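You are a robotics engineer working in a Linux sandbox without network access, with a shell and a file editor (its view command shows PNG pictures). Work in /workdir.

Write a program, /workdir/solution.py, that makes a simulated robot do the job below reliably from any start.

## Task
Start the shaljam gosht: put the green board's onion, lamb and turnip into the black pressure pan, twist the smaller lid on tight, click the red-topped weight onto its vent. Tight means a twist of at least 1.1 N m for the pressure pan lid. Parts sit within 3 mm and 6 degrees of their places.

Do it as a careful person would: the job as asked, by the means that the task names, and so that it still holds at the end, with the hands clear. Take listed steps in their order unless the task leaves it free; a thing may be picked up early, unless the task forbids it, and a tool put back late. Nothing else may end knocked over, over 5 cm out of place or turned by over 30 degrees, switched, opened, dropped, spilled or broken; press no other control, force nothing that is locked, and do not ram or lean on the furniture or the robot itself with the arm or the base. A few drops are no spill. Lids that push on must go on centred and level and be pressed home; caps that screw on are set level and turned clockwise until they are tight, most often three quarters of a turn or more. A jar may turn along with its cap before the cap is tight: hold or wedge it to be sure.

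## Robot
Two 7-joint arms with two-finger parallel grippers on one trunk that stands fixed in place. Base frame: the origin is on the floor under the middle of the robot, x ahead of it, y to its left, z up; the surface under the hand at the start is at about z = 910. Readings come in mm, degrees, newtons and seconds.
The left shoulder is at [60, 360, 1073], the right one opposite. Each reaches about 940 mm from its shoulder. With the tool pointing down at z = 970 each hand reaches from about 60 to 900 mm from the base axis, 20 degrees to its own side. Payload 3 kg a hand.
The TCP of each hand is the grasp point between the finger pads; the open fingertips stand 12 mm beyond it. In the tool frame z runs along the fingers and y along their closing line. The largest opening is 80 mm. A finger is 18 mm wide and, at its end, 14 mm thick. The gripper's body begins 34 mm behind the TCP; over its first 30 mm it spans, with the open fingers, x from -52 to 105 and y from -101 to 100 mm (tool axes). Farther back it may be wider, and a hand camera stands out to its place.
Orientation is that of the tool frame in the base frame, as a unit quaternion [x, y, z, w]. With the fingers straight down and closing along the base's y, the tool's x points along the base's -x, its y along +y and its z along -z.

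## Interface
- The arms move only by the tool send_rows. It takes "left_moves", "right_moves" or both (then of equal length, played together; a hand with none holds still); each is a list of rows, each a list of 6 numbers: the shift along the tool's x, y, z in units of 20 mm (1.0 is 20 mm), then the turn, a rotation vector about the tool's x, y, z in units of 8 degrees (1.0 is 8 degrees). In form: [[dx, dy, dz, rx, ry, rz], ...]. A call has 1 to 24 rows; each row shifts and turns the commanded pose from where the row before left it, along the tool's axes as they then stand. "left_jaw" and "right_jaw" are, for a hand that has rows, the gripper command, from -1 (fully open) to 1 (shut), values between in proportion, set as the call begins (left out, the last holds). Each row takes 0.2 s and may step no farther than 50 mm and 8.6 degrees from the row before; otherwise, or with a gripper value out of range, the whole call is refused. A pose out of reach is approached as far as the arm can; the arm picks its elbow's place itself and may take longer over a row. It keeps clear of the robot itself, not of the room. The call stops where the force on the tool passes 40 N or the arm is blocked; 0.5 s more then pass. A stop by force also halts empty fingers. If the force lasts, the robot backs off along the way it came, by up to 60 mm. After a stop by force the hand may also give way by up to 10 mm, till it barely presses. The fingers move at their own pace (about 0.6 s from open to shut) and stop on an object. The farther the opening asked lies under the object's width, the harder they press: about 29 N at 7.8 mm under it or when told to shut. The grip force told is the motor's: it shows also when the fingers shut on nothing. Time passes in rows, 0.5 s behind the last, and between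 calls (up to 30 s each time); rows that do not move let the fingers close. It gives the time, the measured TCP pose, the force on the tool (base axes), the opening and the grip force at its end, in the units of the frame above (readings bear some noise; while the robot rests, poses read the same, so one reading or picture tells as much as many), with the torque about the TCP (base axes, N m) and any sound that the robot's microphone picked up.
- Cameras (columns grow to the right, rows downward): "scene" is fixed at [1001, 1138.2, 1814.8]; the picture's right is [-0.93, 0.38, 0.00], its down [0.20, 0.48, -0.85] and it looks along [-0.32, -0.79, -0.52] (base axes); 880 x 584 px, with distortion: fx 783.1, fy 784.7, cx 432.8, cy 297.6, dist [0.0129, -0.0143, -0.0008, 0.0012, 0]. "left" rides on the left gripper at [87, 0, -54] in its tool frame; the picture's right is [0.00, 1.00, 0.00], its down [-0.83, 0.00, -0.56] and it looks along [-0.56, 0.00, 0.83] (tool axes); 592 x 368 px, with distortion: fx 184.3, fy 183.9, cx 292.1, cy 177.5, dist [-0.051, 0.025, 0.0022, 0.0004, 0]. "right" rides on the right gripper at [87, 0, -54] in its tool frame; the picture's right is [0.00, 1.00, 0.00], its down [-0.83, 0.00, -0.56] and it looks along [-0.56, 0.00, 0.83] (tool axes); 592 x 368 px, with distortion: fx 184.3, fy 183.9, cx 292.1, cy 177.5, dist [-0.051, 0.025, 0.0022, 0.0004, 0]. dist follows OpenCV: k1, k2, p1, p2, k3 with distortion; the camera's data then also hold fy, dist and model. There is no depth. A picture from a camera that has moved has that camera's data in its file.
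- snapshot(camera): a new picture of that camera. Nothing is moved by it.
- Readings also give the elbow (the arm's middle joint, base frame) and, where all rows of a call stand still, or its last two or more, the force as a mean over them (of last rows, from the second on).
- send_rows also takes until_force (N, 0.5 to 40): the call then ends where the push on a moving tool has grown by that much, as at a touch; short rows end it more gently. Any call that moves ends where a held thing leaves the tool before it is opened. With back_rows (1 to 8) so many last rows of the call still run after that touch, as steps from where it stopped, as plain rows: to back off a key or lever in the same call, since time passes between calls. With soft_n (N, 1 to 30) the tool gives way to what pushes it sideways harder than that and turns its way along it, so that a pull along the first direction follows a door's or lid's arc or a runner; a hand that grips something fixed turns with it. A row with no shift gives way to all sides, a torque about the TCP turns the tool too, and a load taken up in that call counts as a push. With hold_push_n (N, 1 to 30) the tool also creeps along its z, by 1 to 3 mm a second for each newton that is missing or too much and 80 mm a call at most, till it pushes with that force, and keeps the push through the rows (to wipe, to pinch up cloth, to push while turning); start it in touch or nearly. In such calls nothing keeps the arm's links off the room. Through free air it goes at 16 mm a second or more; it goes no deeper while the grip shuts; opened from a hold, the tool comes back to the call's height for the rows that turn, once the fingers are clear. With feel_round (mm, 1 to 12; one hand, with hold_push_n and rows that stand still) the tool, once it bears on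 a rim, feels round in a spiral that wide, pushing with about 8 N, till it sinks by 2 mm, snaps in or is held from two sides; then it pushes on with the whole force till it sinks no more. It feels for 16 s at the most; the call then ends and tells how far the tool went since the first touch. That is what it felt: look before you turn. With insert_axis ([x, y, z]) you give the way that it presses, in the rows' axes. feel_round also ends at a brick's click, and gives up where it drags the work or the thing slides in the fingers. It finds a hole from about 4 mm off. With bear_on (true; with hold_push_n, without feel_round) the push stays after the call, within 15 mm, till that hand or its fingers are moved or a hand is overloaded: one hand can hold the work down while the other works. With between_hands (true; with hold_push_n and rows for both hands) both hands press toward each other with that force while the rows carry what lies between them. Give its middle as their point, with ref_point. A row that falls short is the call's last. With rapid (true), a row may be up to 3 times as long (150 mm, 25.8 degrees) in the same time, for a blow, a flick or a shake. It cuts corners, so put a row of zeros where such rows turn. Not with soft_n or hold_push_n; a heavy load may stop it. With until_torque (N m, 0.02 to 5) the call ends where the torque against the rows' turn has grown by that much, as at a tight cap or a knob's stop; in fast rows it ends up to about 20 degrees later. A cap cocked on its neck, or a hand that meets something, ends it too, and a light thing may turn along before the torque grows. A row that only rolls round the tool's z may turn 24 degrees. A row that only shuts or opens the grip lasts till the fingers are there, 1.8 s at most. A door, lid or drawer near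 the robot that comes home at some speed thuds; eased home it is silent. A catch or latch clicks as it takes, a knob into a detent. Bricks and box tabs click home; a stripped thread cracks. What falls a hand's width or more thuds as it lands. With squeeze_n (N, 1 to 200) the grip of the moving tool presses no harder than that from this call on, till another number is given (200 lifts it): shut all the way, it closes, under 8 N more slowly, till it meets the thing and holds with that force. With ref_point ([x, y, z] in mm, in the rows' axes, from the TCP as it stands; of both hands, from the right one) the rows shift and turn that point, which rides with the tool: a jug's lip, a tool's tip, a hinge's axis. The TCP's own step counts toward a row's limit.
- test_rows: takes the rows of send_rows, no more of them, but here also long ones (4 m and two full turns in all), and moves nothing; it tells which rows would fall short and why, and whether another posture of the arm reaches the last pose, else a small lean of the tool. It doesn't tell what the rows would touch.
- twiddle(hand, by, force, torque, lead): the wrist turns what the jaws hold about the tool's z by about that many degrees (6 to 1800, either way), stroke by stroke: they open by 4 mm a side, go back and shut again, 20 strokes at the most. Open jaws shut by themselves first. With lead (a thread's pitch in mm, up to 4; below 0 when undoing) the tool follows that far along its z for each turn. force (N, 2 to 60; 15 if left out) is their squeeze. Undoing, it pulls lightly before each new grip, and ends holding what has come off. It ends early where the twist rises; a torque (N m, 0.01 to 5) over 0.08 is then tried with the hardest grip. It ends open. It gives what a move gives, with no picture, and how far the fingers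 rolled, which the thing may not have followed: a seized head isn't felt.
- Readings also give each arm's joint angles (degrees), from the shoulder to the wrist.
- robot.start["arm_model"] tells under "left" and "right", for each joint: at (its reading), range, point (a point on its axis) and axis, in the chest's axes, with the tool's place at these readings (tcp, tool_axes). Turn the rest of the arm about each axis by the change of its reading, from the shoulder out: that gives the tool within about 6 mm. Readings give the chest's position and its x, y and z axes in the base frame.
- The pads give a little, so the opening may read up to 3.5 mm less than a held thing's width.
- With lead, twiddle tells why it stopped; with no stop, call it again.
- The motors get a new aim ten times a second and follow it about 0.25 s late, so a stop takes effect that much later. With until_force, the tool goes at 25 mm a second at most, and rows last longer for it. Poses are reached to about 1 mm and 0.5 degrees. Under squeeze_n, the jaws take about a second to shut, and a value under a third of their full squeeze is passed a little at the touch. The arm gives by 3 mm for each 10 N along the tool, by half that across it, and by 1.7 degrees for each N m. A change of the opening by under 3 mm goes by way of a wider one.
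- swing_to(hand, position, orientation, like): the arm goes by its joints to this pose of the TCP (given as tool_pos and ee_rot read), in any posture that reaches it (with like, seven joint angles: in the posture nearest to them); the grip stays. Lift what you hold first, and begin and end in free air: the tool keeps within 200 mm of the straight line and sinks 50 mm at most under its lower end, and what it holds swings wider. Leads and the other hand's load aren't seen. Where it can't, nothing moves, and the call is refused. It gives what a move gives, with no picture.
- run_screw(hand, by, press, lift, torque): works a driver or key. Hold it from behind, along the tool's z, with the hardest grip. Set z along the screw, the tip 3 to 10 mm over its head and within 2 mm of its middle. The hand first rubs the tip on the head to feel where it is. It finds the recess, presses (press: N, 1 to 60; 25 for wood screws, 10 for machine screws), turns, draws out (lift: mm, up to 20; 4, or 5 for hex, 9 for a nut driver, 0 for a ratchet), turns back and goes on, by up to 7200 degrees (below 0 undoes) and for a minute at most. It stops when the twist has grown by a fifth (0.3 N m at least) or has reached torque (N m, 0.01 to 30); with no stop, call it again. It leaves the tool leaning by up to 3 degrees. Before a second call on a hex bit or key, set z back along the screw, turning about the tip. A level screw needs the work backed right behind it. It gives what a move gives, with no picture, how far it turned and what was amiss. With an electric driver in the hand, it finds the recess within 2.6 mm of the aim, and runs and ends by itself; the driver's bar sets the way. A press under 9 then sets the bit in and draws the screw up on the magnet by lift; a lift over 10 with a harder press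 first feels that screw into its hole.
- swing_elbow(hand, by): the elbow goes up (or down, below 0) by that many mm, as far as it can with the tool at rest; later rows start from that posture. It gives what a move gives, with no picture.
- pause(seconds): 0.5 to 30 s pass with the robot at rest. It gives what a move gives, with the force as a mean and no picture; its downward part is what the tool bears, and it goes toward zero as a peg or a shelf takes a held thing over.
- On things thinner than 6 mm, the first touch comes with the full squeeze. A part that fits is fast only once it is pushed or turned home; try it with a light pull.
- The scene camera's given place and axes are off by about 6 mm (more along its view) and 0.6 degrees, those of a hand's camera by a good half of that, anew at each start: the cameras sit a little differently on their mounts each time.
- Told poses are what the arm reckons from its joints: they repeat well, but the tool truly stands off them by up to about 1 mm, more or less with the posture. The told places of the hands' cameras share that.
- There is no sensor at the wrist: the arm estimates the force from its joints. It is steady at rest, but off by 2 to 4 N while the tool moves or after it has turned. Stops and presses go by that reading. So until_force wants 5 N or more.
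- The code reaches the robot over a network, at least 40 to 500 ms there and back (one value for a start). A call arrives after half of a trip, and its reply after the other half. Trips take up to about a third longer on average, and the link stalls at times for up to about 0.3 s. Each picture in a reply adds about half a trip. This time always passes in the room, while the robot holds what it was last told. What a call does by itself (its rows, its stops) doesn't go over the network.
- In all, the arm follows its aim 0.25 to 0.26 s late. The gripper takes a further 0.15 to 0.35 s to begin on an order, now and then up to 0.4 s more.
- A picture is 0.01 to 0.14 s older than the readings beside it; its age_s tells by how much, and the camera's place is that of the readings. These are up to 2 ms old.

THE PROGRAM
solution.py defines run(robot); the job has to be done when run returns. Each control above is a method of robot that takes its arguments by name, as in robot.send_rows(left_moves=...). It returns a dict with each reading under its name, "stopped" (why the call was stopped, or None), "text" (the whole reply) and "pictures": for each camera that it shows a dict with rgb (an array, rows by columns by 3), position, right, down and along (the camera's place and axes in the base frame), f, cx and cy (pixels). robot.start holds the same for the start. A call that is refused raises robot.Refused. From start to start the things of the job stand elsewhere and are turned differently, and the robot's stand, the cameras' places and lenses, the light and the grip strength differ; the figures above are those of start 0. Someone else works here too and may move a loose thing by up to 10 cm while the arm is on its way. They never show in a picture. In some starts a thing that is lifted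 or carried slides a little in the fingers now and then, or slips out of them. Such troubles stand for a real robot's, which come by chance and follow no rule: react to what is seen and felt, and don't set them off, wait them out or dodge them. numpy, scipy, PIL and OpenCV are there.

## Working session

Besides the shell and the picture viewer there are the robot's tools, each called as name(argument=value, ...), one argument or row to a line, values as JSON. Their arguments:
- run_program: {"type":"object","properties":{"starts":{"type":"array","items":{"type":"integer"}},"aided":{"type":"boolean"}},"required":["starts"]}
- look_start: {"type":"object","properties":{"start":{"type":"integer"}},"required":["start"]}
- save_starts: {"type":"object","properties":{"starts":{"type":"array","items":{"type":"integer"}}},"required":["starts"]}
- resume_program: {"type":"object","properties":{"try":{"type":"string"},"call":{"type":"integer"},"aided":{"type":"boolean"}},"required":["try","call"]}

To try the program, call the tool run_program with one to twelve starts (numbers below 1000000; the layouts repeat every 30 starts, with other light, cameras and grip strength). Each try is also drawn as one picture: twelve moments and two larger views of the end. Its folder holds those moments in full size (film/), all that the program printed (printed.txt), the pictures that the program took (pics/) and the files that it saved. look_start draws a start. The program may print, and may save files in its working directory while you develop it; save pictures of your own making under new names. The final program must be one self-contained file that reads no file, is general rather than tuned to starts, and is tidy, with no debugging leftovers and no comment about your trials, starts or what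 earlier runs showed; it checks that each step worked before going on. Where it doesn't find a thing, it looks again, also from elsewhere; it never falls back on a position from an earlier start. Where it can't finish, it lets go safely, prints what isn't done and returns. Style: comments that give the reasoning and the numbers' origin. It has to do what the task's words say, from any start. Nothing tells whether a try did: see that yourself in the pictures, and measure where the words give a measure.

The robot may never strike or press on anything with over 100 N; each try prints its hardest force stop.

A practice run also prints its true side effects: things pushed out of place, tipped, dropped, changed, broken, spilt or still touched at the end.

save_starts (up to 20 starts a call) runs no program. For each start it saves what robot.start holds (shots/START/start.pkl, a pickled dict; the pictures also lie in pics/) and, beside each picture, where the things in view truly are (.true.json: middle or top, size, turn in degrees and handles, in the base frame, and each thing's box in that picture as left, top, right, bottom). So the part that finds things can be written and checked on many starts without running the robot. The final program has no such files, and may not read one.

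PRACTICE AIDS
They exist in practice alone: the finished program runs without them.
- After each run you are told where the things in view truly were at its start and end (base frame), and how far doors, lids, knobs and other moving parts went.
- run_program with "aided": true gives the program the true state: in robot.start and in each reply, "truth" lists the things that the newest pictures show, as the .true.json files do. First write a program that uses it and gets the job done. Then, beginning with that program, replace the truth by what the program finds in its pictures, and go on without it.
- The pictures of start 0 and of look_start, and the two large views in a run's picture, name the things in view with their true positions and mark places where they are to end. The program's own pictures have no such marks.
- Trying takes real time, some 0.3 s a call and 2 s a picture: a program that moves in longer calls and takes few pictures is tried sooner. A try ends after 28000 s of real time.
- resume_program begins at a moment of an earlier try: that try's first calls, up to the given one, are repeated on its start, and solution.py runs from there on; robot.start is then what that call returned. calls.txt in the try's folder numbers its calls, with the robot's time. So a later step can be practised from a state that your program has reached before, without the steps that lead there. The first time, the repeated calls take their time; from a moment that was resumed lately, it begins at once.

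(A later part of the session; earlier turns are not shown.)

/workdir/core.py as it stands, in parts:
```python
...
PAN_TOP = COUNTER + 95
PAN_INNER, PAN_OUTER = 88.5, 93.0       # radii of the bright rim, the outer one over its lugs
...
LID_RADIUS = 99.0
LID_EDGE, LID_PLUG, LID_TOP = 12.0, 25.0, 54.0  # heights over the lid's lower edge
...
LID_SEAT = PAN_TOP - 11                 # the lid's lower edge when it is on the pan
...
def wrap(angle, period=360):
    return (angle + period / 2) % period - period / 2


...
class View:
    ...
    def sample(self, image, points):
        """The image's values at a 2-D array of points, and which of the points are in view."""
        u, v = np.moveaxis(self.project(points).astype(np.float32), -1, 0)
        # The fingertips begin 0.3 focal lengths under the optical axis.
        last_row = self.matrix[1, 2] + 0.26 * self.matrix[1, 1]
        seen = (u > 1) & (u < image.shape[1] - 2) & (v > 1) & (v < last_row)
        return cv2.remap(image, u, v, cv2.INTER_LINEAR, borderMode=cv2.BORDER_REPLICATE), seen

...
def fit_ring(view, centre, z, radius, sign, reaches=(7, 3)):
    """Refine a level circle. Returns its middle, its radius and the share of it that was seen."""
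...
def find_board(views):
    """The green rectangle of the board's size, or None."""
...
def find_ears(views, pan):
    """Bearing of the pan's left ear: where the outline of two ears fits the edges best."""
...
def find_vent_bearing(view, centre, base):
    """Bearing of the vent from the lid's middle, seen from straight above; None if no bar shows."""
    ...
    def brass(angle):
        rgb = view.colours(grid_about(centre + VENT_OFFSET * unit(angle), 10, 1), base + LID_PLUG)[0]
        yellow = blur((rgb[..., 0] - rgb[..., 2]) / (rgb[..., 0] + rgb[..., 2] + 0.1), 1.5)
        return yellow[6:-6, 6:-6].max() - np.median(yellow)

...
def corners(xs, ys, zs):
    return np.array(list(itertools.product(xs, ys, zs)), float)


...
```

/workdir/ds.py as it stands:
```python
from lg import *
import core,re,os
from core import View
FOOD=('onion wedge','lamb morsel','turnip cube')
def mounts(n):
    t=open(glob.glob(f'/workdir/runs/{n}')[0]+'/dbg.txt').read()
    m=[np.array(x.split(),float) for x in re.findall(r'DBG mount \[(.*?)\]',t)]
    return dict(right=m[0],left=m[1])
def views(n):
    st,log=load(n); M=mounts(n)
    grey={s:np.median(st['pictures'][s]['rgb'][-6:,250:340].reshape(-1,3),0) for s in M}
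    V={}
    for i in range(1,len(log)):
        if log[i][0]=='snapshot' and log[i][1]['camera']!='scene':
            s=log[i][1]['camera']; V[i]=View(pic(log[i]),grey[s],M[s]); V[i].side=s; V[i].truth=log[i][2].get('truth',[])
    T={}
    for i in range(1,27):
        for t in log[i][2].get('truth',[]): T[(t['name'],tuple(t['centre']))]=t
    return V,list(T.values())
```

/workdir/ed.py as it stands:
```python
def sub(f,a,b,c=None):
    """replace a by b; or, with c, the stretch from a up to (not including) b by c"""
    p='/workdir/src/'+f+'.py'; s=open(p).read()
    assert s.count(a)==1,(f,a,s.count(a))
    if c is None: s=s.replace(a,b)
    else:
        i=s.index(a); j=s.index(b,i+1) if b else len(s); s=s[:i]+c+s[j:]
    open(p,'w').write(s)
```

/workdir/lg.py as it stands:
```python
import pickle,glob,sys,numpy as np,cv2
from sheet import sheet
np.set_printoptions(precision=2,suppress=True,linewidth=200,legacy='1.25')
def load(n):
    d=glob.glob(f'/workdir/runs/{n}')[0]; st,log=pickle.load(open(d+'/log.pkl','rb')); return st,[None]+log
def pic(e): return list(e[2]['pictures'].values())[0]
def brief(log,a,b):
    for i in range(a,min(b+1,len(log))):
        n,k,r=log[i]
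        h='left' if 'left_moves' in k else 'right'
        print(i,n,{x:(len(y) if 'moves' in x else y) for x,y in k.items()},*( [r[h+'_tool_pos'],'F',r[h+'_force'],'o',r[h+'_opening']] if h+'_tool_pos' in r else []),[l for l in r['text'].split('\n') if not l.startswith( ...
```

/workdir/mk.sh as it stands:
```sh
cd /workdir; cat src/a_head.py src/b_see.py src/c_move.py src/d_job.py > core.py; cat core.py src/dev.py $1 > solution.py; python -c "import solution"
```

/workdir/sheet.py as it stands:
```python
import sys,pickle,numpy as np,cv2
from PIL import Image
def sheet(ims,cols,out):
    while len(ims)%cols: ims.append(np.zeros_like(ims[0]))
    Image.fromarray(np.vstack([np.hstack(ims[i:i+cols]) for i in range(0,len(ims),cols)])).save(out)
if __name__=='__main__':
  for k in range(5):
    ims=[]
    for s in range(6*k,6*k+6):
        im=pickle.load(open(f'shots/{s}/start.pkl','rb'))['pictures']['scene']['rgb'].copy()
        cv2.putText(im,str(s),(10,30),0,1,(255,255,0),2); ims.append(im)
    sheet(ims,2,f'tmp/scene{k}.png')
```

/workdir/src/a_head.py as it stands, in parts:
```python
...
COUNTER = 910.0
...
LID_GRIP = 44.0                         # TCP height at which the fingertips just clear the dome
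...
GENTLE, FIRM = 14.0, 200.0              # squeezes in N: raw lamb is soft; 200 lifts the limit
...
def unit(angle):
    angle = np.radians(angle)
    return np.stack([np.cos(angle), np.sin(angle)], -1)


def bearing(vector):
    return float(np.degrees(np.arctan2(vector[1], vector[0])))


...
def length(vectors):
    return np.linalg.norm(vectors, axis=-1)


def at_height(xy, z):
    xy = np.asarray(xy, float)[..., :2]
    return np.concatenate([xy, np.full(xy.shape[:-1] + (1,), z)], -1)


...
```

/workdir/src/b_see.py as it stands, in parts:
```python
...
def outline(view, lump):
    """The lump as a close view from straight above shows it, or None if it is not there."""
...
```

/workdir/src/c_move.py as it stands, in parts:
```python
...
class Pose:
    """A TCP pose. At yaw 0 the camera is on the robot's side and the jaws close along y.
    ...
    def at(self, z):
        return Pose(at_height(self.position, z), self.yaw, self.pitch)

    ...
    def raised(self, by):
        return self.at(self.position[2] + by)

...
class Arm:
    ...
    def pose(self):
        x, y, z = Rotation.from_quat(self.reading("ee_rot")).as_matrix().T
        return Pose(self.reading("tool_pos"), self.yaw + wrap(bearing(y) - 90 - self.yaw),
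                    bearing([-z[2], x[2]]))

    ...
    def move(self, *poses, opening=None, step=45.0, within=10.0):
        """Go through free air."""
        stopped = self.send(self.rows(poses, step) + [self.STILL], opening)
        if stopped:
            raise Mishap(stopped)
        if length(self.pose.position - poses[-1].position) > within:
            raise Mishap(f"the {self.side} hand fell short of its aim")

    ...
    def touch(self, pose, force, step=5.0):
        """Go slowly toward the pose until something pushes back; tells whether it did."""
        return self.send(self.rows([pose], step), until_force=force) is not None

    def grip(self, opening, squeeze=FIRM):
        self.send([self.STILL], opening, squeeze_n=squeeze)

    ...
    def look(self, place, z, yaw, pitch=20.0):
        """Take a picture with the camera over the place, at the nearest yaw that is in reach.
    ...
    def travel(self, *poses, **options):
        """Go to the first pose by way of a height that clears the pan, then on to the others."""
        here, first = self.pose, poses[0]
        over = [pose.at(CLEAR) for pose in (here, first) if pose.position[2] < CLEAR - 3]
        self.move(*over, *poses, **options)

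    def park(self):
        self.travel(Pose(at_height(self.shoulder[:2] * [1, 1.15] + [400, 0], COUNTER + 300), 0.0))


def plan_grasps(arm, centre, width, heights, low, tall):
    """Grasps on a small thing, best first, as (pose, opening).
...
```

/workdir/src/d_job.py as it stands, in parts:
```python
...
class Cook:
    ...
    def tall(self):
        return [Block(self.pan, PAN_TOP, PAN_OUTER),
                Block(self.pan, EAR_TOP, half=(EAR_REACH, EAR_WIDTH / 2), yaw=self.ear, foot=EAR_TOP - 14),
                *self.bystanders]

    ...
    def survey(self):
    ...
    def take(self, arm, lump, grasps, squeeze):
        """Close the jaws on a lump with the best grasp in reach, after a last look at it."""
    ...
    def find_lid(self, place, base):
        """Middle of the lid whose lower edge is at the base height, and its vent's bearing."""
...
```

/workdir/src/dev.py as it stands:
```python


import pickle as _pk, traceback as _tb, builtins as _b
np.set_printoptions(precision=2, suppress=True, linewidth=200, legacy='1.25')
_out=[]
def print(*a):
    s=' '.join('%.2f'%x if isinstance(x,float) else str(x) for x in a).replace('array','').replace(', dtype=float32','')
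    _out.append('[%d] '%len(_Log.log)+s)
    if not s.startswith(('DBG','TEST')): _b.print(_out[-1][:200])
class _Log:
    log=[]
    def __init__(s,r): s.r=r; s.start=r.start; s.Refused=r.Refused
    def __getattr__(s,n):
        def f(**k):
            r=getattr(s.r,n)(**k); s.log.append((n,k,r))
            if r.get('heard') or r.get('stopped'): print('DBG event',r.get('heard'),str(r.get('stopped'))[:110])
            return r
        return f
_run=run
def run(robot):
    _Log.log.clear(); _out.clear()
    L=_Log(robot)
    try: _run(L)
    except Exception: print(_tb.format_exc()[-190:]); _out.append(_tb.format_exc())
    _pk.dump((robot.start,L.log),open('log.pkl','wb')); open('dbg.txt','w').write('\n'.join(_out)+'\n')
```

```bash
cd /workdir && grep -h "DBG held\|DBG hover" runs/014*/dbg.txt | sed -E 's/([0-9]\.[0-9]{2})[0-9]+/\1/g' | cut -d' ' -f3- | tr -d '()[]' | tr -s ' ' | tr '\n' '|' | sed 's/|hover/\nhover/g'; echo; python - <<'E'
from lg import *
st,log=load('014_start139'); brief(log,69,75)
ims=[pic(log[i])['rgb'] for i in range(69,75) if log[i][0]=='snapshot']
print([(t['name'],t['centre'],t['tilt'],t['yaw']) for t in log[74][2]['truth'] if np.linalg.norm(np.array(t['centre'])-log[74][2]['left_tool_pos'])<80])
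sheet(ims,2,'tmp.png')
E
```

```text
hover 554.01, -261.89, 96.74, 0.59|held -0.33, 0.2 , 97.06, 0.55|held -0.1 , -0.81, 97.29, 0.47
hover 476.64, -399.1 , 96.40, 0.68|held -1.32, -0.59, 95.59, 0.50|held -2.74, 0.96, 95.29, 0.46
hover 454.03, -309.83, 96.50, 0.71|held -1.74, 2.05, 96.36, 0.48|held 1.14, 0.78, 96.38, 0.46
hover 562.41, -373.84, 96.95, 0.70|held -0.1 , -1.06, 96.73, 0.56|held -2.32, 1.6 , 97.39, 0.46
hover 552.23, -373.04, 96.22, 0.11
hover 571.8 , -464.96, 97.18, 0.68|held -0.32, -0.94, 96.70, 0.51|held 1.43, 1.16, 96.65, 0.44
hover 424.24, -246.26, 96.47, 0.65|held -1.61, 0.77, 95.67, 0.51|held -1.32, 1.34, 95.54, 0.45
hover 510.97, -376.3 , 96.92, 0.67|held -1.13, 1.65, 96.38, 0.53|held -2.3 , -0.55, 96.08, 0.45
hover 584.63, -478.03, 96.98, 0.69|held -2.43, 0.52, 95.90, 0.53|held 0.37, 0.09, 96.17, 0.47
hover 587.17, -328.31, 96.34, 0.7|held -2.03, 0.24, 95.13, 0.5|held -4.44, 0.69, 95.38, 0.42
hover 488.39, -351.11, 97.20, 0.72|held -0.64, -0.88, 97.10, 0.48|held -0.08, 1.86, 97.37, 0.38
hover 601.78, -393.37, 96.51, 0.72|held -0.76, -0.71, 96.32, 0.53|held -3.15, -0.58, 96.05, 0.50
hover 650.61, -406.72, 96.62, 0.65|held -1.95, -1.09, 95.60, 0.45|held -3.29, 1.34, 95.50, 0.45|
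69 send_rows {'left_moves': 10} [538.6, 394.1, 1045.2] F [-1.9, -1.1, -0.9] o 35.5 []
70 snapshot {'camera': 'left'} []
71 test_rows {'left_moves': 3} ['every row is in reach']
72 send_rows {'left_moves': 10, 'left_jaw': -0.17261972498897515} [479.9, 356.9, 973.5] F [-3.0, 0.5, 1.3] o 46.4 []
73 snapshot {'camera': 'left'} []
74 send_rows {'left_moves': 10, 'until_force': 12} [480.5, 356.9, 930.8] F [-1.3, 0.8, 0.9] o 46.4 ["stopped in row 10 (left hand): the force on the tool changed by as much as was asked; the commanded pose now lies on the row's line, as far along as the tool got"]
75 send_rows {'right_moves': 1, 'squeeze_n': 200.0, 'right_jaw': -1.0} [458.3, -413.5, 1210.3] F [0.5, 0.6, 1.0] o 79.9 []
[('lamb morsel', [480.0, 357.0, 928.0], 19, 166.0)]
```

View /workdir/tmp.png

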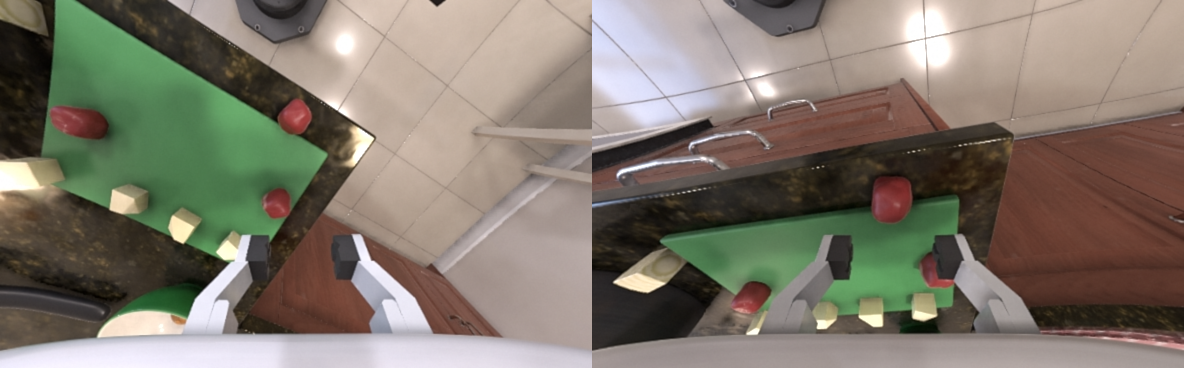

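```bash
cd /workdir && python - <<'E'
from lg import *
import re,os
from scipy.spatial.transform import Rotation as R
ims=[]
for p in sorted(glob.glob('runs/014*')):
    n=os.path.basename(p); st,log=load(n); t=open(p+'/dbg.txt').read()
    i=int(re.search(r'\[(\d+)\] DBG vent \[',t).group(1)); w=re.search(r'\[(\d+)\] DBG weight.*yaw=(\S+), pitch=(\S+)\) (\S+)',t)
    r=log[i-2][2]; T={x['name']:x for x in log[i-1][2]['truth']}; E={x['name']:x for x in log[-2][2]['truth']}
    Rr=R.from_quat(r['right_ee_rot']).inv()
    c=np.array(T['vent weight']['centre'])
    print(n[-3:],'yaw %.0f'%float(w.group(2)),w.group(3),w.group(4),'in hand',Rr.apply(c-r['right_tool_pos']).round(1),'miss',Rr.apply(c-E['vent weight']['centre'])[:2].round(1),T['vent weight']['tilt'])
    if n[-3:] in('128','139','140','137'): ims.append(pic(log[i-1])['rgb'])
sheet(ims,2,'tmp.png')
E
```

```text
128 yaw 23 -24 23.10 in hand [3.4 0.3 8.3] miss [-9.2  1. ] 1
132 yaw 1 -12 24.10 in hand [3.2 0.8 7.1] miss [-4.  0.] 0
133 yaw -21 -24 23.50 in hand [0.9 0.2 8.7] miss [-9.1  0.1] 1
134 yaw -1 -12 24.10 in hand [2.3 0.1 7.8] miss [-5.1  0. ] 0
135 yaw 80 0 23.10 in hand [-1.9 -0.3  6.4] miss [-0.1 -0.1] 0
136 yaw 2 -24 22.80 in hand [ 4.  -0.2  8.9] miss [-10.2  -1. ] 0
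137 yaw -0 0 23.50 in hand [-0.1 -0.3  5.6] miss [-1.9  0.1] 1
138 yaw 23 0 23.80 in hand [-2.4  0.2  5.8] miss [-1.  -0.1] 1
139 yaw 36 -12 23.90 in hand [ 4.5 -0.6  7.8] miss [-3.2 -1. ] 0
140 yaw -12 -24 24.00 in hand [5.1 0.1 8.1] miss [-7. -1.] 0
141 yaw 2 -12 23.20 in hand [ 3.  -0.4  7.1] miss [-6.2 -0.9] 1
143 yaw -0 0 24.30 in hand [ 1.5 -0.1  7. ] miss [ 0.  -0.1] 0
```

View /workdir/tmp.png

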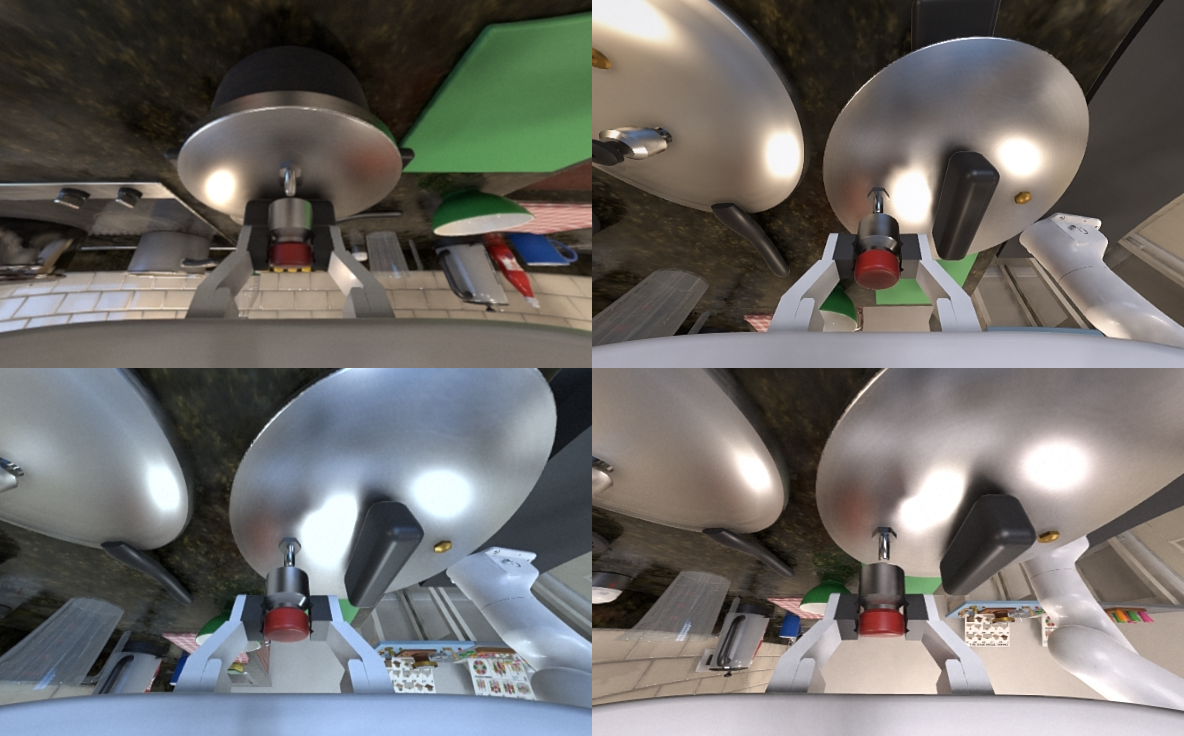

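```bash
cd /workdir && cat > t10.py <<'E'
from ds import *
from core import *
for p in sorted(glob.glob('runs/014*')):
    n=os.path.basename(p); V,T=views(n); t=open(p+'/dbg.txt').read(); out=[]
    for i in re.findall(r'\[(\d+)\] DBG pan ',t)[:2]:
        v=V[int(i)]; P=[x for x in v.truth if x['name']=='black pressure pan'][0]
        c=fit_ring(v,np.array(P['centre'][:2]),PAN_TOP,PAN_INNER,1)[0]; out.append(wrap(find_ears([v],c)-P['yaw'],180))
    i=int(re.findall(r'\[(\d+)\] DBG lid ',t)[-1]); v=V[i]; P=[x for x in v.truth if x['name']=='black pressure pan'][0]
    c=fit_ring(v,np.array(P['centre'][:2]),LID_SEAT+LID_EDGE,LID_RADIUS,-1)[0]; out.append(wrap(find_ears([v],c)-P['yaw'],180))
    i=int(re.search(r'\[(\d+)\] DBG vent \[',t).group(1))-1
    f=fit_ring(V[i],c,LID_SEAT+LID_EDGE,LID_RADIUS,-1)
    W=[V[i] for i in V if i<=26]; B=[x for x in T if 'board' in x['name']]; b=find_board(W)
    print(n[-3:],out,(f[0]-c).round(1),round(f[1],1),round(f[2],2),'board',(b.centre-B[0]['centre'][:2]).round(1),np.round(b.half),round(wrap(b.yaw-B[0]['yaw'],90),1))
E
python t10.py
```

```text
128 [0.0, -0.5, 0.5] [2.1 0.3] 99.4 0.71 board [-1. -0.] [140. 100.] 0.0
132 [0.0, 0.0, 0.5] [1.8 0.2] 98.6 0.55 board [-0. -0.] [ 99. 140.] 0.0
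133 [0.5, 0.0, 0.0] [ 1.8 -0.3] 98.2 0.69 board [-1.2 -1.2] [100. 140.] -0.3
134 [0.5, 0.0, -0.5] [ 1.9 -0.2] 99.1 0.62 board [-0.4 -1. ] [101. 141.] 0.0
135 [0.0, 0.5, -0.5] [ 2.  -0.2] 99.1 0.44 board [-1. -2.] [100. 140.] 0.0
136 [0.5, 0.0, -1.0] [-0.2  0.7] 98.8 0.42 board [ 0. -1.] [139.  99.] 0.0
137 [0.0, 1.0, 0.0] [-1.  1.] 99.3 0.64 board [-1.  0.] [140. 100.] 0.0
138 [0.0, 0.0, -1.5] [ 1.1 -0.3] 99.1 0.46 board [-1.3 -1.5] [141. 101.] -0.2
139 [0.0, -0.5, -0.5] [-0.6  0.5] 98.4 0.6 board [0. 1.] [101. 141.] 0.0
140 [0.0, -0.5, -1.0] [-2.1  1.5] 100.3 0.42 board [1.4 0. ] [140.  99.] -0.1
141 [0.0, 0.0, 2.5] [-1.4  1.2] 98.9 0.58 board [0. 0.] [140.  99.] 0.0
143 [0.5, -0.5, 2.0] [ 1.7 -0.4] 99.0 0.44 board [0. 1.] [141. 101.] 0.0
```

```bash
cd /workdir && cat > x_drop.py <<'E'

def _run(robot):
    c=Cook(robot); c.survey(); c.left.park(); arm=c.right
    k=int(np.argmin([length(c.pan-p) for p in ((517,-99),(559,-96),(550,-75),(505,-164),(560,-32),(453,-14))]))
    cap = outline(arm.look(c.weight.centre, COUNTER + 250, 0, 15), c.weight)
    grasps = plan_grasps(arm, cap.centre, lambda angle: 25.0, [COUNTER + 11], [c.board], c.tall())
    grasp = c.take(arm, cap, grasps, FIRM)
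    mid=(c.pan+c.lid)/2+[-60,-10]
    arm.travel(Pose(at_height(mid,COUNTER+[50,70,100,140,170,170][k]),grasp.yaw,grasp.pitch+[30,30,15,8,4,0][k]))
    arm.grip(60); arm.park()
    for o in ((0,-60),(0,60)): arm.look(mid+o,COUNTER+300,0)
    T={t['name']:t for t in robot.log[-1][2]['truth']}; w=T.get('vent weight'); print('weight',w and (w['centre'],w['tilt']),mid)
    if w: arm.look(np.array(w['centre'][:2]),COUNTER+250,0,15)
    c.lid, vent = c.find_lid(c.lid, COUNTER)
    grasp = Pose(at_height(c.lid, COUNTER + LID_GRIP), (vent + 90 + 10) % 180 - 10)
    arm.travel(grasp.raised(45), opening=50); arm.touch(grasp,12); arm.grip(0)
    d=[20,60,100,140,180,210][k]; at=c.pan+d*unit(bearing(c.lid-c.pan))
    arm.move(grasp.at(1088),Pose(at_height(at,1088),180))
    arm.grip(60); arm.move(arm.pose.raised(60))
    for o in ((0,-100),(0,0),(0,100),(-100,0)): arm.look((c.pan+c.lid)/2+o,COUNTER+400,0)
    T={t['name']:t for t in robot.log[-1][2]['truth']}; w=T.get('pressure pan lid'); print('lid',d,w and (np.array(w['centre'])-[*c.pan,0],w['tilt']))
E
sh mk.sh x_drop.py
```

```text
(no output)
```

run_program(
  starts=[150,151,152,154,155,157],
  aided=true,
)

```text
start 150: the program ran to its end; ended at 74 s after 36 calls; force stops 1, the hardest at 40 N; side effects: gosht weight is still touched; picture: runs/015_start150/film.png
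truly, at the start (base frame, mm): black pressure pan middle [517.0, -99.0, 958.0], turned 87.0 degrees; onion wedge middle [426.0, 332.0, 932.0], turned -58.0 degrees; onion wedge middle [552.0, 308.0, 932.0], turned 8.0 degrees; onion wedge middle [610.0, 141.0, 928.0], turned -140.0 degrees; lamb morsel middle [486.0, 351.0, 932.0], turned 16.0 degrees; lamb morsel middle [408.0, 62.0, 923.0], turned -130.0 degrees; lamb morsel middle [375.0, 252.0, 924.0], turned 49.0 degrees; lamb morsel middle [495.0, 121.0, 932.0], turned -85.0 degrees; turnip cube middle [370.0, 351.0, 922.0], turned -178.0 degrees; turnip cube middle [557.0, 253.0, 931.0], turned -97.0 degrees; turnip cube middle [557.0, 187.0, 930.0], turned -82.0 degrees; turnip cube middle [382.0, -24.0, 922.0], turned -167.0 degrees; pressure pan lid middle [485.0, -409.0, 937.0], turned 130.0 degrees; vent weight middle [378.0, -125.0, 926.0], turned -162.0 degrees; green prep board middle [495.0, 220.0, 914.0], turned -90.0 degrees; front left knob middle [660.0, -400.0, 930.0], turned to 0.0 degrees (shut 0.0, open 240.0)
truly, at the end (base frame, mm): black pressure pan middle [518.0, -98.0, 958.0], turned 87.0 degrees; onion wedge middle [426.0, 332.0, 932.0], turned -58.0 degrees; onion wedge middle [552.0, 308.0, 932.0], turned 8.0 degrees; onion wedge middle [610.0, 141.0, 928.0], turned -140.0 degrees; lamb morsel middle [486.0, 351.0, 932.0], turned 16.0 degrees; lamb morsel middle [408.0, 62.0, 923.0], turned -130.0 degrees; lamb morsel middle [375.0, 252.0, 924.0], turned 49.0 degrees; lamb morsel middle [495.0, 121.0, 932.0], turned -85.0 degrees; turnip cube middle [370.0, 351.0, 922.0], turned -178.0 degrees; turnip cube middle [557.0, 253.0, 931.0], turned -97.0 degrees; turnip cube middle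 [557.0, 187.0, 930.0], turned -82.0 degrees; turnip cube middle [382.0, -24.0, 922.0], turned -167.0 degrees; pressure pan lid middle [485.0, -409.0, 937.0], turned 130.0 degrees; vent weight middle [440.0, -268.0, 956.0], turned -160.0 degrees; front left knob middle [660.0, -400.0, 930.0], turned to 0.0 degrees (shut 0.0, open 240.0); oven mode dial middle [343.0, -530.0, 816.0], turned to 0.0 degrees (shut 0.0, open 270.0)
truly, parts that move: front left knob turns from 0 (shut) to 240 (open) degrees: 0 at the start, 0 to 0 on the way, 0 at the end; whistle weight slides from 0 (shut) to 6 (open) mm: -0 at the start, -0 to -0 on the way, -0 at the end; back left knob turns from 0 (shut) to 240 (open) degrees: 0 at the start, 0 to 0 on the way, 0 at the end; top pan unit pan drawer slides from 0 (shut) to 475 (open) mm: 0 at the start, 0 to 0 on the way, 0 at the end; oven mode dial turns from 0 (shut) to 270 (open) degrees: 0 at the start, 0 to 0 on the way, 0 at the end
[36] stopped)
<run_path>.Mishap: stopped in row 10 (right hand): the force on the tool passed its limit at 40 N (the readings are from after the stop); the commanded pose is now the measured one

start 151: the program ran to its end; ended at 126 s after 62 calls; force stops 0; side effects: none; picture: runs/015_start151/film.png
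truly, at the start (base frame, mm): black pressure pan middle [559.0, -96.0, 958.0], turned -86.0 degrees; onion wedge middle [447.0, 334.0, 932.0], turned -143.0 degrees; onion wedge middle [652.0, 47.0, 923.0], turned -176.0 degrees; onion wedge middle [663.0, 186.0, 928.0], turned 57.0 degrees; lamb morsel middle [482.0, 281.0, 932.0], turned 152.0 degrees; lamb morsel middle [640.0, 316.0, 932.0], turned 76.0 degrees; lamb morsel middle [464.0, 201.0, 933.0], turned -25.0 degrees; lamb morsel middle [549.0, 116.0, 932.0], turned -84.0 degrees; turnip cube middle [540.0, 314.0, 931.0], turned 106.0 degrees; turnip cube middle [608.0, 248.0, 931.0], turned -95.0 degrees; turnip cube middle [610.0, 183.0, 930.0], turned -81.0 degrees; turnip cube middle [547.0, 189.0, 931.0], turned 92.0 degrees; pressure pan lid middle [546.0, -394.0, 937.0], turned -7.0 degrees; vent weight middle [426.0, -122.0, 926.0], turned -3.0 degrees; green prep board middle [547.0, 214.0, 914.0], turned -89.0 degrees; onion end middle [734.0, 305.0, 929.0], turned 29.0 degrees
truly, at the end (base frame, mm): black pressure pan middle [559.0, -96.0, 958.0], turned -86.0 degrees; onion wedge middle [447.0, 334.0, 932.0], turned -143.0 degrees; onion wedge middle [652.0, 47.0, 923.0], turned -176.0 degrees; onion wedge middle [663.0, 186.0, 928.0], turned 57.0 degrees; lamb morsel middle [482.0, 281.0, 932.0], turned 152.0 degrees; lamb morsel middle [640.0, 316.0, 932.0], turned 76.0 degrees; lamb morsel middle [464.0, 201.0, 933.0], turned -25.0 degrees; lamb morsel middle [549.0, 116.0, 932.0], turned -84.0 degrees; turnip cube middle [540.0, 314.0, 931.0], turned 106.0 degrees; turnip cube middle [608.0, 248.0, 931.0], turned -95.0 degrees; turnip cube middle [610.0, 183.0, 930.0], turned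 -81.0 degrees; turnip cube middle [547.0, 189.0, 931.0], turned 92.0 degrees; pressure pan lid middle [552.0, -172.0, 1023.0], turned -180.0 degrees; vent weight middle [451.0, -275.0, 922.0], turned -72.0 degrees; green prep board middle [547.0, 214.0, 914.0], turned -89.0 degrees; front left knob middle [710.0, -400.0, 930.0], turned to 0.0 degrees (shut 0.0, open 240.0)
truly, parts that move: front left knob turns from 0 (shut) to 240 (open) degrees: 0 at the start, 0 to 0 on the way, 0 at the end; whistle weight slides from 0 (shut) to 6 (open) mm: -0 at the start, -0 to -0 on the way, -0 at the end; back left knob turns from 0 (shut) to 240 (open) degrees: 0 at the start, 0 to 0 on the way, 0 at the end; top pan unit pan drawer slides from 0 (shut) to 475 (open) mm: 0 at the start, 0 to 0 on the way, 0 at the end
[42] weight ([451.0, -275.0, 922.0], 98) [ 491.41 -253.54]
[62] lid 60 (([  -5.81,  -77.42, 1023.  ]), 11)

start 152: the program ran to its end; ended at 104 s after 61 calls; force stops 0; side effects: gosht weight on the floor; picture: runs/015_start152/film.png
truly, at the start (base frame, mm): black pressure pan middle [550.0, -75.0, 958.0], turned -90.0 degrees; onion wedge middle [428.0, 332.0, 923.0], turned 74.0 degrees; onion wedge middle [520.0, 180.0, 932.0], turned -103.0 degrees; onion wedge middle [644.0, 92.0, 932.0], turned -50.0 degrees; lamb morsel middle [530.0, 327.0, 932.0], turned 157.0 degrees; lamb morsel middle [558.0, 253.0, 932.0], turned -89.0 degrees; lamb morsel middle [418.0, 266.0, 924.0], turned 87.0 degrees; lamb morsel middle [556.0, 121.0, 932.0], turned -86.0 degrees; turnip cube middle [614.0, 342.0, 931.0], turned 9.0 degrees; turnip cube middle [620.0, 252.0, 931.0], turned -97.0 degrees; turnip cube middle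 [619.0, 186.0, 930.0], turned -83.0 degrees; turnip cube middle [421.0, 133.0, 922.0], turned 65.0 degrees; pressure pan lid middle [552.0, -353.0, 937.0], turned -95.0 degrees; vent weight middle [441.0, -170.0, 926.0], turned -89.0 degrees; green prep board middle [557.0, 220.0, 914.0], turned -91.0 degrees; front left knob middle [710.0, -400.0, 930.0], turned to 0.0 degrees (shut 0.0, open 240.0)
truly, at the end (base frame, mm): black pressure pan middle [550.0, -75.0, 958.0], turned -90.0 degrees; onion wedge middle [428.0, 332.0, 923.0], turned 74.0 degrees; onion wedge middle [520.0, 180.0, 932.0], turned -103.0 degrees; onion wedge middle [644.0, 92.0, 932.0], turned -50.0 degrees; lamb morsel middle [530.0, 327.0, 932.0], turned 157.0 degrees; lamb morsel middle [558.0, 253.0, 932.0], turned -89.0 degrees; lamb morsel middle [418.0, 266.0, 924.0], turned 87.0 degrees; lamb morsel middle [556.0, 121.0, 932.0], turned -86.0 degrees; turnip cube middle [614.0, 342.0, 931.0], turned 9.0 degrees; turnip cube middle [620.0, 252.0, 931.0], turned -97.0 degrees; turnip cube middle [619.0, 186.0, 930.0], turned -83.0 degrees; turnip cube middle [421.0, 133.0, 922.0], turned 65.0 degrees; pressure pan lid middle [553.0, -218.0, 988.0], turned 0.0 degrees; green prep board middle [557.0, 220.0, 914.0], turned -91.0 degrees; front left knob middle [710.0, -400.0, 930.0], turned to 0.0 degrees (shut 0.0, open 240.0); onion end middle [734.0, 305.0, 929.0], turned 29.0 degrees
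truly, parts that move: front left knob turns from 0 (shut) to 240 (open) degrees: 0 at the start, 0 to 0 on the way, 0 at the end; whistle weight slides from 0 (shut) to 6 (open) mm: -0 at the start, -0 to -0 on the way, -0 at the end; back left knob turns from 0 (shut) to 240 (open) degrees: 0 at the start, 0 to 0 on the way, 0 at the end; top pan unit pan drawer slides from 0 (shut) to 475 (open) mm: 0 at the start, 0 to 0 on the way, 0 at the end
[42] weight ([423.0, -38.0, 12.0], 88) [ 487.75 -220.38]
[61] lid 100 (([   2.5 , -144.74,  988.  ]), 35)

start 154: the program ran to its end; ended at 131 s after 62 calls; force stops 0; side effects: none; picture: runs/015_start154/film.png
truly, at the start (base frame, mm): black pressure pan middle [505.0, -164.0, 958.0], turned -90.0 degrees; onion wedge middle [398.0, 190.0, 932.0], turned 47.0 degrees; onion wedge middle [453.0, 171.0, 932.0], turned 91.0 degrees; onion wedge middle [380.0, 10.0, 928.0], turned 56.0 degrees; lamb morsel middle [367.0, 255.0, 923.0], turned 62.0 degrees; lamb morsel middle [443.0, 109.0, 932.0], turned -23.0 degrees; lamb morsel middle [379.0, 86.0, 928.0], turned 57.0 degrees; lamb morsel middle [495.0, 21.0, 932.0], turned -85.0 degrees; turnip cube middle [555.0, 253.0, 931.0], turned 51.0 degrees; turnip cube middle [557.0, 153.0, 931.0], turned -97.0 degrees; turnip cube middle [557.0, 87.0, 930.0], turned -82.0 degrees; turnip cube middle [473.0, 231.0, 931.0], turned -162.0 degrees; pressure pan lid middle [480.0, -480.0, 937.0], turned 175.0 degrees; vent weight middle [382.0, -145.0, 926.0], turned 91.0 degrees; green prep board middle [495.0, 120.0, 914.0], turned -90.0 degrees; front left knob middle [660.0, -500.0, 930.0], turned to 0.0 degrees (shut 0.0, open 240.0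)
truly, at the end (base frame, mm): black pressure pan middle [505.0, -164.0, 958.0], turned -90.0 degrees; onion wedge middle [398.0, 190.0, 932.0], turned 47.0 degrees; onion wedge middle [453.0, 171.0, 932.0], turned 91.0 degrees; onion wedge middle [380.0, 10.0, 928.0], turned 56.0 degrees; lamb morsel middle [367.0, 255.0, 923.0], turned 62.0 degrees; lamb morsel middle [443.0, 109.0, 932.0], turned -23.0 degrees; lamb morsel middle [379.0, 86.0, 928.0], turned 57.0 degrees; lamb morsel middle [495.0, 21.0, 932.0], turned -85.0 degrees; turnip cube middle [555.0, 253.0, 931.0], turned 51.0 degrees; turnip cube middle [557.0, 153.0, 931.0], turned -97.0 degrees; turnip cube middle [557.0, 87.0, 930.0], turned -82.0 degrees; turnip cube middle [473.0, 231.0, 931.0], turned -162.0 degrees; pressure pan lid middle [489.0, -303.0, 989.0], turned 0.0 degrees; vent weight middle [581.0, -405.0, 926.0], turned 135.0 degrees; front left knob middle [660.0, -500.0, 930.0], turned to 0.0 degrees (shut 0.0, open 240.0); onion end middle [684.0, 205.0, 929.0], turned 29.0 degrees
truly, parts that move: front left knob turns from 0 (shut) to 240 (open) degrees: 0 at the start, 0 to 0 on the way, 0 at the end; back left knob turns from 0 (shut) to 240 (open) degrees: 0 at the start, 0 to 0 on the way, 0 at the end; whistle weight slides from 0 (shut) to 6 (open) mm: -0 at the start, -0 to -0 on the way, -0 at the end
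[42] weight ([569.0, -414.0, 928.0], 133) [ 433.08 -331.38]
[62] lid 140 (([ -14.66, -140.24,  989.  ]), 35)

start 155: the program ran to its end; ended at 105 s after 61 calls; force stops 0; side effects: none; picture: runs/015_start155/film.png
truly, at the start (base frame, mm): black pressure pan middle [560.0, -32.0, 958.0], turned -87.0 degrees; onion wedge middle [493.0, 372.0, 932.0], turned 28.0 degrees; onion wedge middle [610.0, 191.0, 932.0], turned 77.0 degrees; onion wedge middle [522.0, 220.0, 932.0], turned 72.0 degrees; lamb morsel middle [635.0, 366.0, 932.0], turned 138.0 degrees; lamb morsel middle [421.0, 354.0, 923.0], turned 42.0 degrees; lamb morsel middle [606.0, 140.0, 933.0], turned -71.0 degrees; lamb morsel middle [545.0, 171.0, 932.0], turned -85.0 degrees; turnip cube middle [661.0, 231.0, 927.0], turned -75.0 degrees; turnip cube middle [607.0, 303.0, 931.0], turned -97.0 degrees; turnip cube middle [607.0, 237.0, 930.0], turned -82.0 degrees; turnip cube middle [475.0, 121.0, 928.0], turned 10.0 degrees; pressure pan lid middle [526.0, -349.0, 937.0], turned -61.0 degrees; vent weight middle [419.0, -85.0, 926.0], turned -152.0 degrees; green prep board middle [545.0, 270.0, 914.0], turned -90.0 degrees; front left knob middle [710.0, -350.0, 930.0], turned to 0.0 degrees (shut 0.0, open 240.0)
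truly, at the end (base frame, mm): black pressure pan middle [560.0, -31.0, 958.0], turned -87.0 degrees; onion wedge middle [493.0, 372.0, 932.0], turned 28.0 degrees; onion wedge middle [610.0, 191.0, 932.0], turned 77.0 degrees; onion wedge middle [522.0, 220.0, 932.0], turned 72.0 degrees; lamb morsel middle [635.0, 366.0, 932.0], turned 138.0 degrees; lamb morsel middle [421.0, 354.0, 923.0], turned 42.0 degrees; lamb morsel middle [606.0, 140.0, 933.0], turned -71.0 degrees; lamb morsel middle [545.0, 171.0, 932.0], turned -85.0 degrees; turnip cube middle [661.0, 231.0, 927.0], turned -75.0 degrees; turnip cube middle [607.0, 303.0, 931.0], turned -97.0 degrees; turnip cube middle [607.0, 237.0, 930.0], turned -82.0 degrees; turnip cube middle [475.0, 121.0, 928.0], turned 10.0 degrees; pressure pan lid middle [540.0, -192.0, 984.0], turned -1.0 degrees; vent weight middle [649.0, -218.0, 926.0], turned -67.0 degrees; green prep board middle [545.0, 270.0, 914.0], turned -90.0 degrees; front left knob middle [710.0, -350.0, 930.0], turned to 0.0 degrees (shut 0.0, open 240.0)
truly, parts that move: front left knob turns from 0 (shut) to 240 (open) degrees: 0 at the start, 0 to 0 on the way, 0 at the end; whistle weight slides from 0 (shut) to 6 (open) mm: -0 at the start, -0 to -0 on the way, -0 at the end; back left knob turns from 0 (shut) to 240 (open) degrees: 0 at the start, 0 to 0 on the way, 0 at the end; top pan unit pan drawer slides from 0 (shut) to 475 (open) mm: 0 at the start, 0 to 0 on the way, 0 at the end
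[42] weight ([649.0, -218.0, 926.0], 180) [ 484.21 -195.14]
[61] lid 180 (([ -20.91, -161.72,  984.  ]), 32)

start 157: the program ran to its end; ended at 113 s after 61 calls; force stops 0; side effects: none; picture: runs/015_start157/film.png
truly, at the start (base frame, mm): black pressure pan middle [453.0, -14.0, 958.0], turned -94.0 degrees; onion wedge middle [329.0, 211.0, 928.0], turned 40.0 degrees; onion wedge middle [366.0, 278.0, 932.0], turned -145.0 degrees; onion wedge middle [559.0, 205.0, 929.0], turned -32.0 degrees; lamb morsel middle [359.0, 399.0, 932.0], turned 0.0 degrees; lamb morsel middle [555.0, 148.0, 929.0], turned -9.0 degrees; lamb morsel middle [445.0, 238.0, 933.0], turned -100.0 degrees; lamb morsel middle [445.0, 171.0, 932.0], turned -85.0 degrees; turnip cube middle [556.0, 390.0, 928.0], turned -83.0 degrees; turnip cube middle [507.0, 303.0, 931.0], turned -97.0 degrees; turnip cube middle [507.0, 237.0, 930.0], turned -82.0 degrees; turnip cube middle [450.0, 357.0, 931.0], turned -71.0 degrees; pressure pan lid middle [438.0, -322.0, 937.0], turned 34.0 degrees; vent weight middle [315.0, 13.0, 926.0], turned 74.0 degrees; scrap bowl middle [655.0, 355.0, 944.0], turned -90.0 degrees; green prep board middle [445.0, 270.0, 914.0], turned -90.0 degrees
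truly, at the end (base frame, mm): black pressure pan middle [453.0, -14.0, 958.0], turned -94.0 degrees; onion wedge middle [329.0, 211.0, 928.0], turned 40.0 degrees; onion wedge middle [366.0, 278.0, 932.0], turned -145.0 degrees; onion wedge middle [559.0, 205.0, 929.0], turned -32.0 degrees; lamb morsel middle [359.0, 399.0, 932.0], turned 0.0 degrees; lamb morsel middle [555.0, 148.0, 929.0], turned -9.0 degrees; lamb morsel middle [445.0, 238.0, 933.0], turned -100.0 degrees; lamb morsel middle [445.0, 171.0, 932.0], turned -85.0 degrees; turnip cube middle [556.0, 390.0, 928.0], turned -83.0 degrees; turnip cube middle [507.0, 303.0, 931.0], turned -97.0 degrees; turnip cube middle [507.0, 237.0, 930.0], turned -82.0 degrees; turnip cube middle [450.0, 357.0, 931.0], turned -71.0 degrees; pressure pan lid middle [442.0, -208.0, 972.0], turned -180.0 degrees; vent weight middle [386.0, -182.0, 926.0], turned 74.0 degrees; green prep board middle [445.0, 270.0, 914.0], turned -90.0 degrees; onion end middle [634.0, 355.0, 929.0], turned 29.0 degrees
truly, parts that move: front left knob turns from 0 (shut) to 240 (open) degrees: 0 at the start, 0 to 0 on the way, 0 at the end; whistle weight slides from 0 (shut) to 6 (open) mm: -0 at the start, -0 to -0 on the way, -0 at the end; back left knob turns from 0 (shut) to 240 (open) degrees: 0 at the start, 0 to 0 on the way, 0 at the end; top pan unit pan drawer slides from 0 (shut) to 475 (open) mm: 0 at the start, 0 to 0 on the way, 0 at the end
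[42] weight ([386.0, -182.0, 926.0], 0) [ 388.46 -180.96]
[61] lid 210 (([ -12.43, -193.58,  972.  ]), 22)
```

```bash
cd /workdir && python - <<'E'
from lg import *
ims=[]
for s in (151,154,155):
    st,log=load(f'015_start{s}'); S=[i for i in range(1,len(log)) if log[i][0]=='snapshot']
    a=pic(log[44])['rgb']; ims+=[cv2.resize(a[60:172,206:386],(592,368),interpolation=cv2.INTER_CUBIC),pic(log[S[-4]])['rgb']]
sheet(ims,2,'tmp.png')
E
```

```text
(no output)
```

View /workdir/tmp.png

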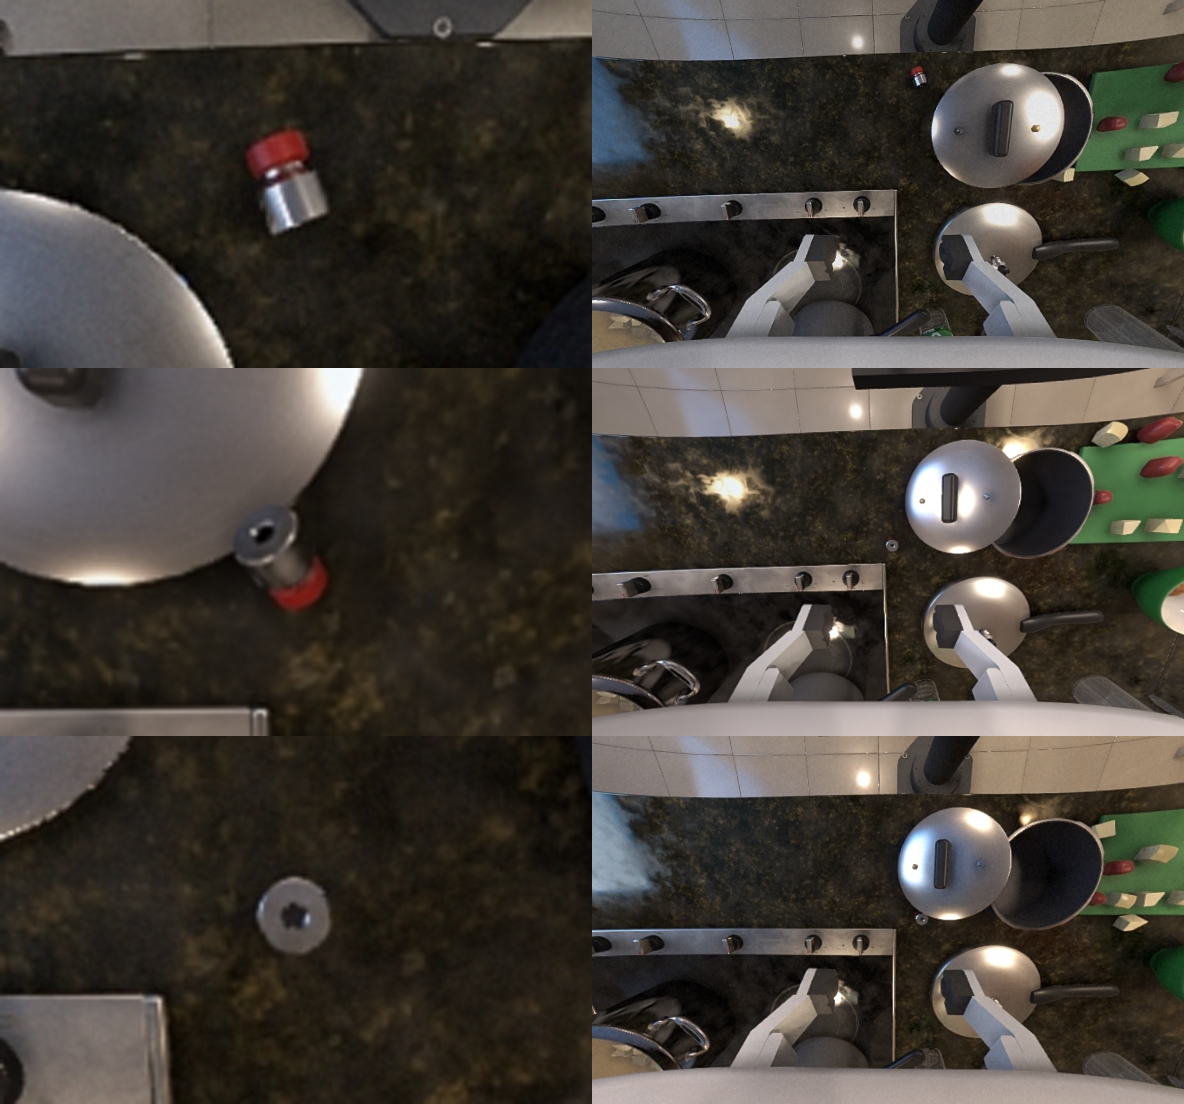

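```bash
cd /workdir && python - <<'E'
from ed import sub
sub('a_head','from scipy.optimize import least_squares','from scipy.optimize import differential_evolution, least_squares')
sub('b_see','''@dataclass(eq=False)
class Lump:''','''def find_leaning_lid(views, low, high):
    """Grip point and angles (yaw, pitch, roll) of a lid that lies askew between two corners.

    A model of the bright disc with its dark bar is moved till it fits all views. None if it doesn't.
    """
    spokes, along = unit(np.arange(0, 360, 10)), np.linspace(-34, 34, 12)
    bar = np.concatenate([corners(along, (-7, 7), (0,)), corners((-36, 36), along[::2] / 5, (0,))])
    beside = np.concatenate([corners(along, (-17, 17), (0,)), corners((-46, 46), along[::2] / 5, (0,))])
    model = np.concatenate([at_height(95 * spokes, LID_EDGE), at_height(103 * spokes, LID_EDGE),
                            at_height(beside, LID_TOP - 4), at_height(bar, LID_TOP - 4),
                            at_height(70 * spokes, LID_PLUG)]) - [0, 0, LID_GRIP]

    def misfit(trials):
        turns = Rotation.from_euler("ZYX", trials[3:].T, degrees=True).as_matrix()
        points = trials[:3].T[:, None] + model @ turns.transpose(0, 2, 1)
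        fit = 0
        for view in views:
            log, seen = view.sample(view.log, points)
            rim, outside, steel, black, dome = np.split(np.where(seen, log, np.nan), 5, axis=1)
            contrasts = np.clip([rim - outside, steel - black, dome + 0.7], -0.4, 0.4)
            fit += np.nan_to_num(contrasts).mean((0, 2)) / 0.4
        return -fit / len(views)

    bounds = [*zip(low, high), (COUNTER + 40, PAN_TOP + 60), (-30, 210), (-45, 45), (-45, 45)]
    best = differential_evolution(misfit, bounds, strategy="randtobest1bin", popsize=80, maxiter=200,
                                  seed=1, polish=False, vectorized=True, updating="deferred")
    print("DBG leaning", best.x, best.fun, best.nit)
    return best.x if best.fun < -0.65 else None


@dataclass(eq=False)
class Lump:''')
sub('c_move','''def corners(xs, ys, zs):
    return np.array(list(itertools.product(xs, ys, zs)), float)


''','')
sub('a_head','''def grid(low''','''def corners(xs, ys, zs):
    return np.array(list(itertools.product(xs, ys, zs)), float)


def grid(low''')
sub('b_see','''(rgb[..., 0] - rgb[..., 2]) / (rgb[..., 0] + rgb[..., 2] + 0.1)''','''(rgb[..., 1] - rgb[..., 2]) / (rgb[..., 1] + rgb[..., 2] + 0.1)''')
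sub('b_see','''    plug = max((bar + 90, bar - 90), key=brass)
''','''    plug = max((bar + 90, bar - 90), key=brass)
    print("DBG brass %.2f %.2f" % (brass(plug), brass(plug + 180)))
''')
E
sh mk.sh; cat > t11.py <<'E'
from ds import *
from core import *
import time
for s in (151,152,154,155,157):
    V,T=views(f'015_start{s}'); W=list(V.values())[-4:]
    g=lambda n,T:[t for t in T if t['name']==n][0]
    ends=np.array([g('black pressure pan',T)['centre'][:2],g('pressure pan lid',T)['centre'][:2]])
    t0=time.time(); x=find_leaning_lid([W[0],W[2],W[3]],ends.min(0)-60,ends.max(0)+60)
    R=Rotation.from_euler('ZYX',x[3:],degrees=True); L=g('pressure pan lid',W[-1].truth)
    print('   ',x[:3]+R.apply([0,0,-17])-L['centre'],np.degrees(np.arccos(R.as_matrix()[2,2])).round(1),L['tilt'],round(time.time()-t0,1))
import io,contextlib
for p in sorted(glob.glob('runs/014*')):
    n=os.path.basename(p); V,T=views(n); t=open(p+'/dbg.txt').read(); f=io.StringIO()
    with contextlib.redirect_stdout(f):
      for i,c in re.findall(r'\[(\d+)\] DBG lid \[(.*?)\]',t):
        find_vent_bearing(V[int(i)],np.array(c.split(),float),COUNTER if g('pressure pan lid',V[int(i)].truth)['centre'][2]<950 else LID_SEAT)
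    print(f.getvalue().replace('DBG brass','').replace('\n',' |'),end='')
E
python t11.py
```

```text
DBG leaning [ 549.71 -176.44 1036.75   -0.46    0.33   13.45] -0.9154307842254639 53
    [-2.35 -0.49 -2.79] 13.4 11 0.8
DBG leaning [ 555.89 -221.22  996.31  178.14   -4.56  -30.15] -0.7629942893981934 57
    [ 2.    5.35 -6.35] 30.5 35 0.8
DBG leaning [ 489.49 -299.82  980.53    2.43   -9.79   24.48] -0.8101035952568054 50
    [  2.82  10.33 -23.72] 26.3 35 0.7
DBG leaning [ 538.8  -194.82  993.59   -1.56   -4.14   27.96] -0.8513811230659485 61
    [ 0.11  5.12 -5.39] 28.2 32 0.9
DBG leaning [ 441.15 -211.65  984.21  180.72    1.3   -18.59] -0.8970043659210205 51
    [-0.56  1.77 -3.9 ] 18.6 22 0.8
 0.27 0.03 | 0.31 0.01 | 0.33 0.04 | 0.34 0.01 | 0.31 0.02 | 0.33 0.01 | 0.35 0.02 | 0.32 0.01 | 0.29 0.01 | 0.02 0.01 | 0.20 0.01 | 0.31 0.00 | 0.31 0.01 | 0.29 0.01 | 0.32 0.01 | 0.33 0.01 | 0.35 0.01 | 0.31 0.01 | 0.22 0.01 | 0.30 0.00 | 0.32 0.01 | 0.30 0.01 | 0.30 0.01 | 0.28 0.00 | 0.35 0.02 | 0.32 0.02 |
```

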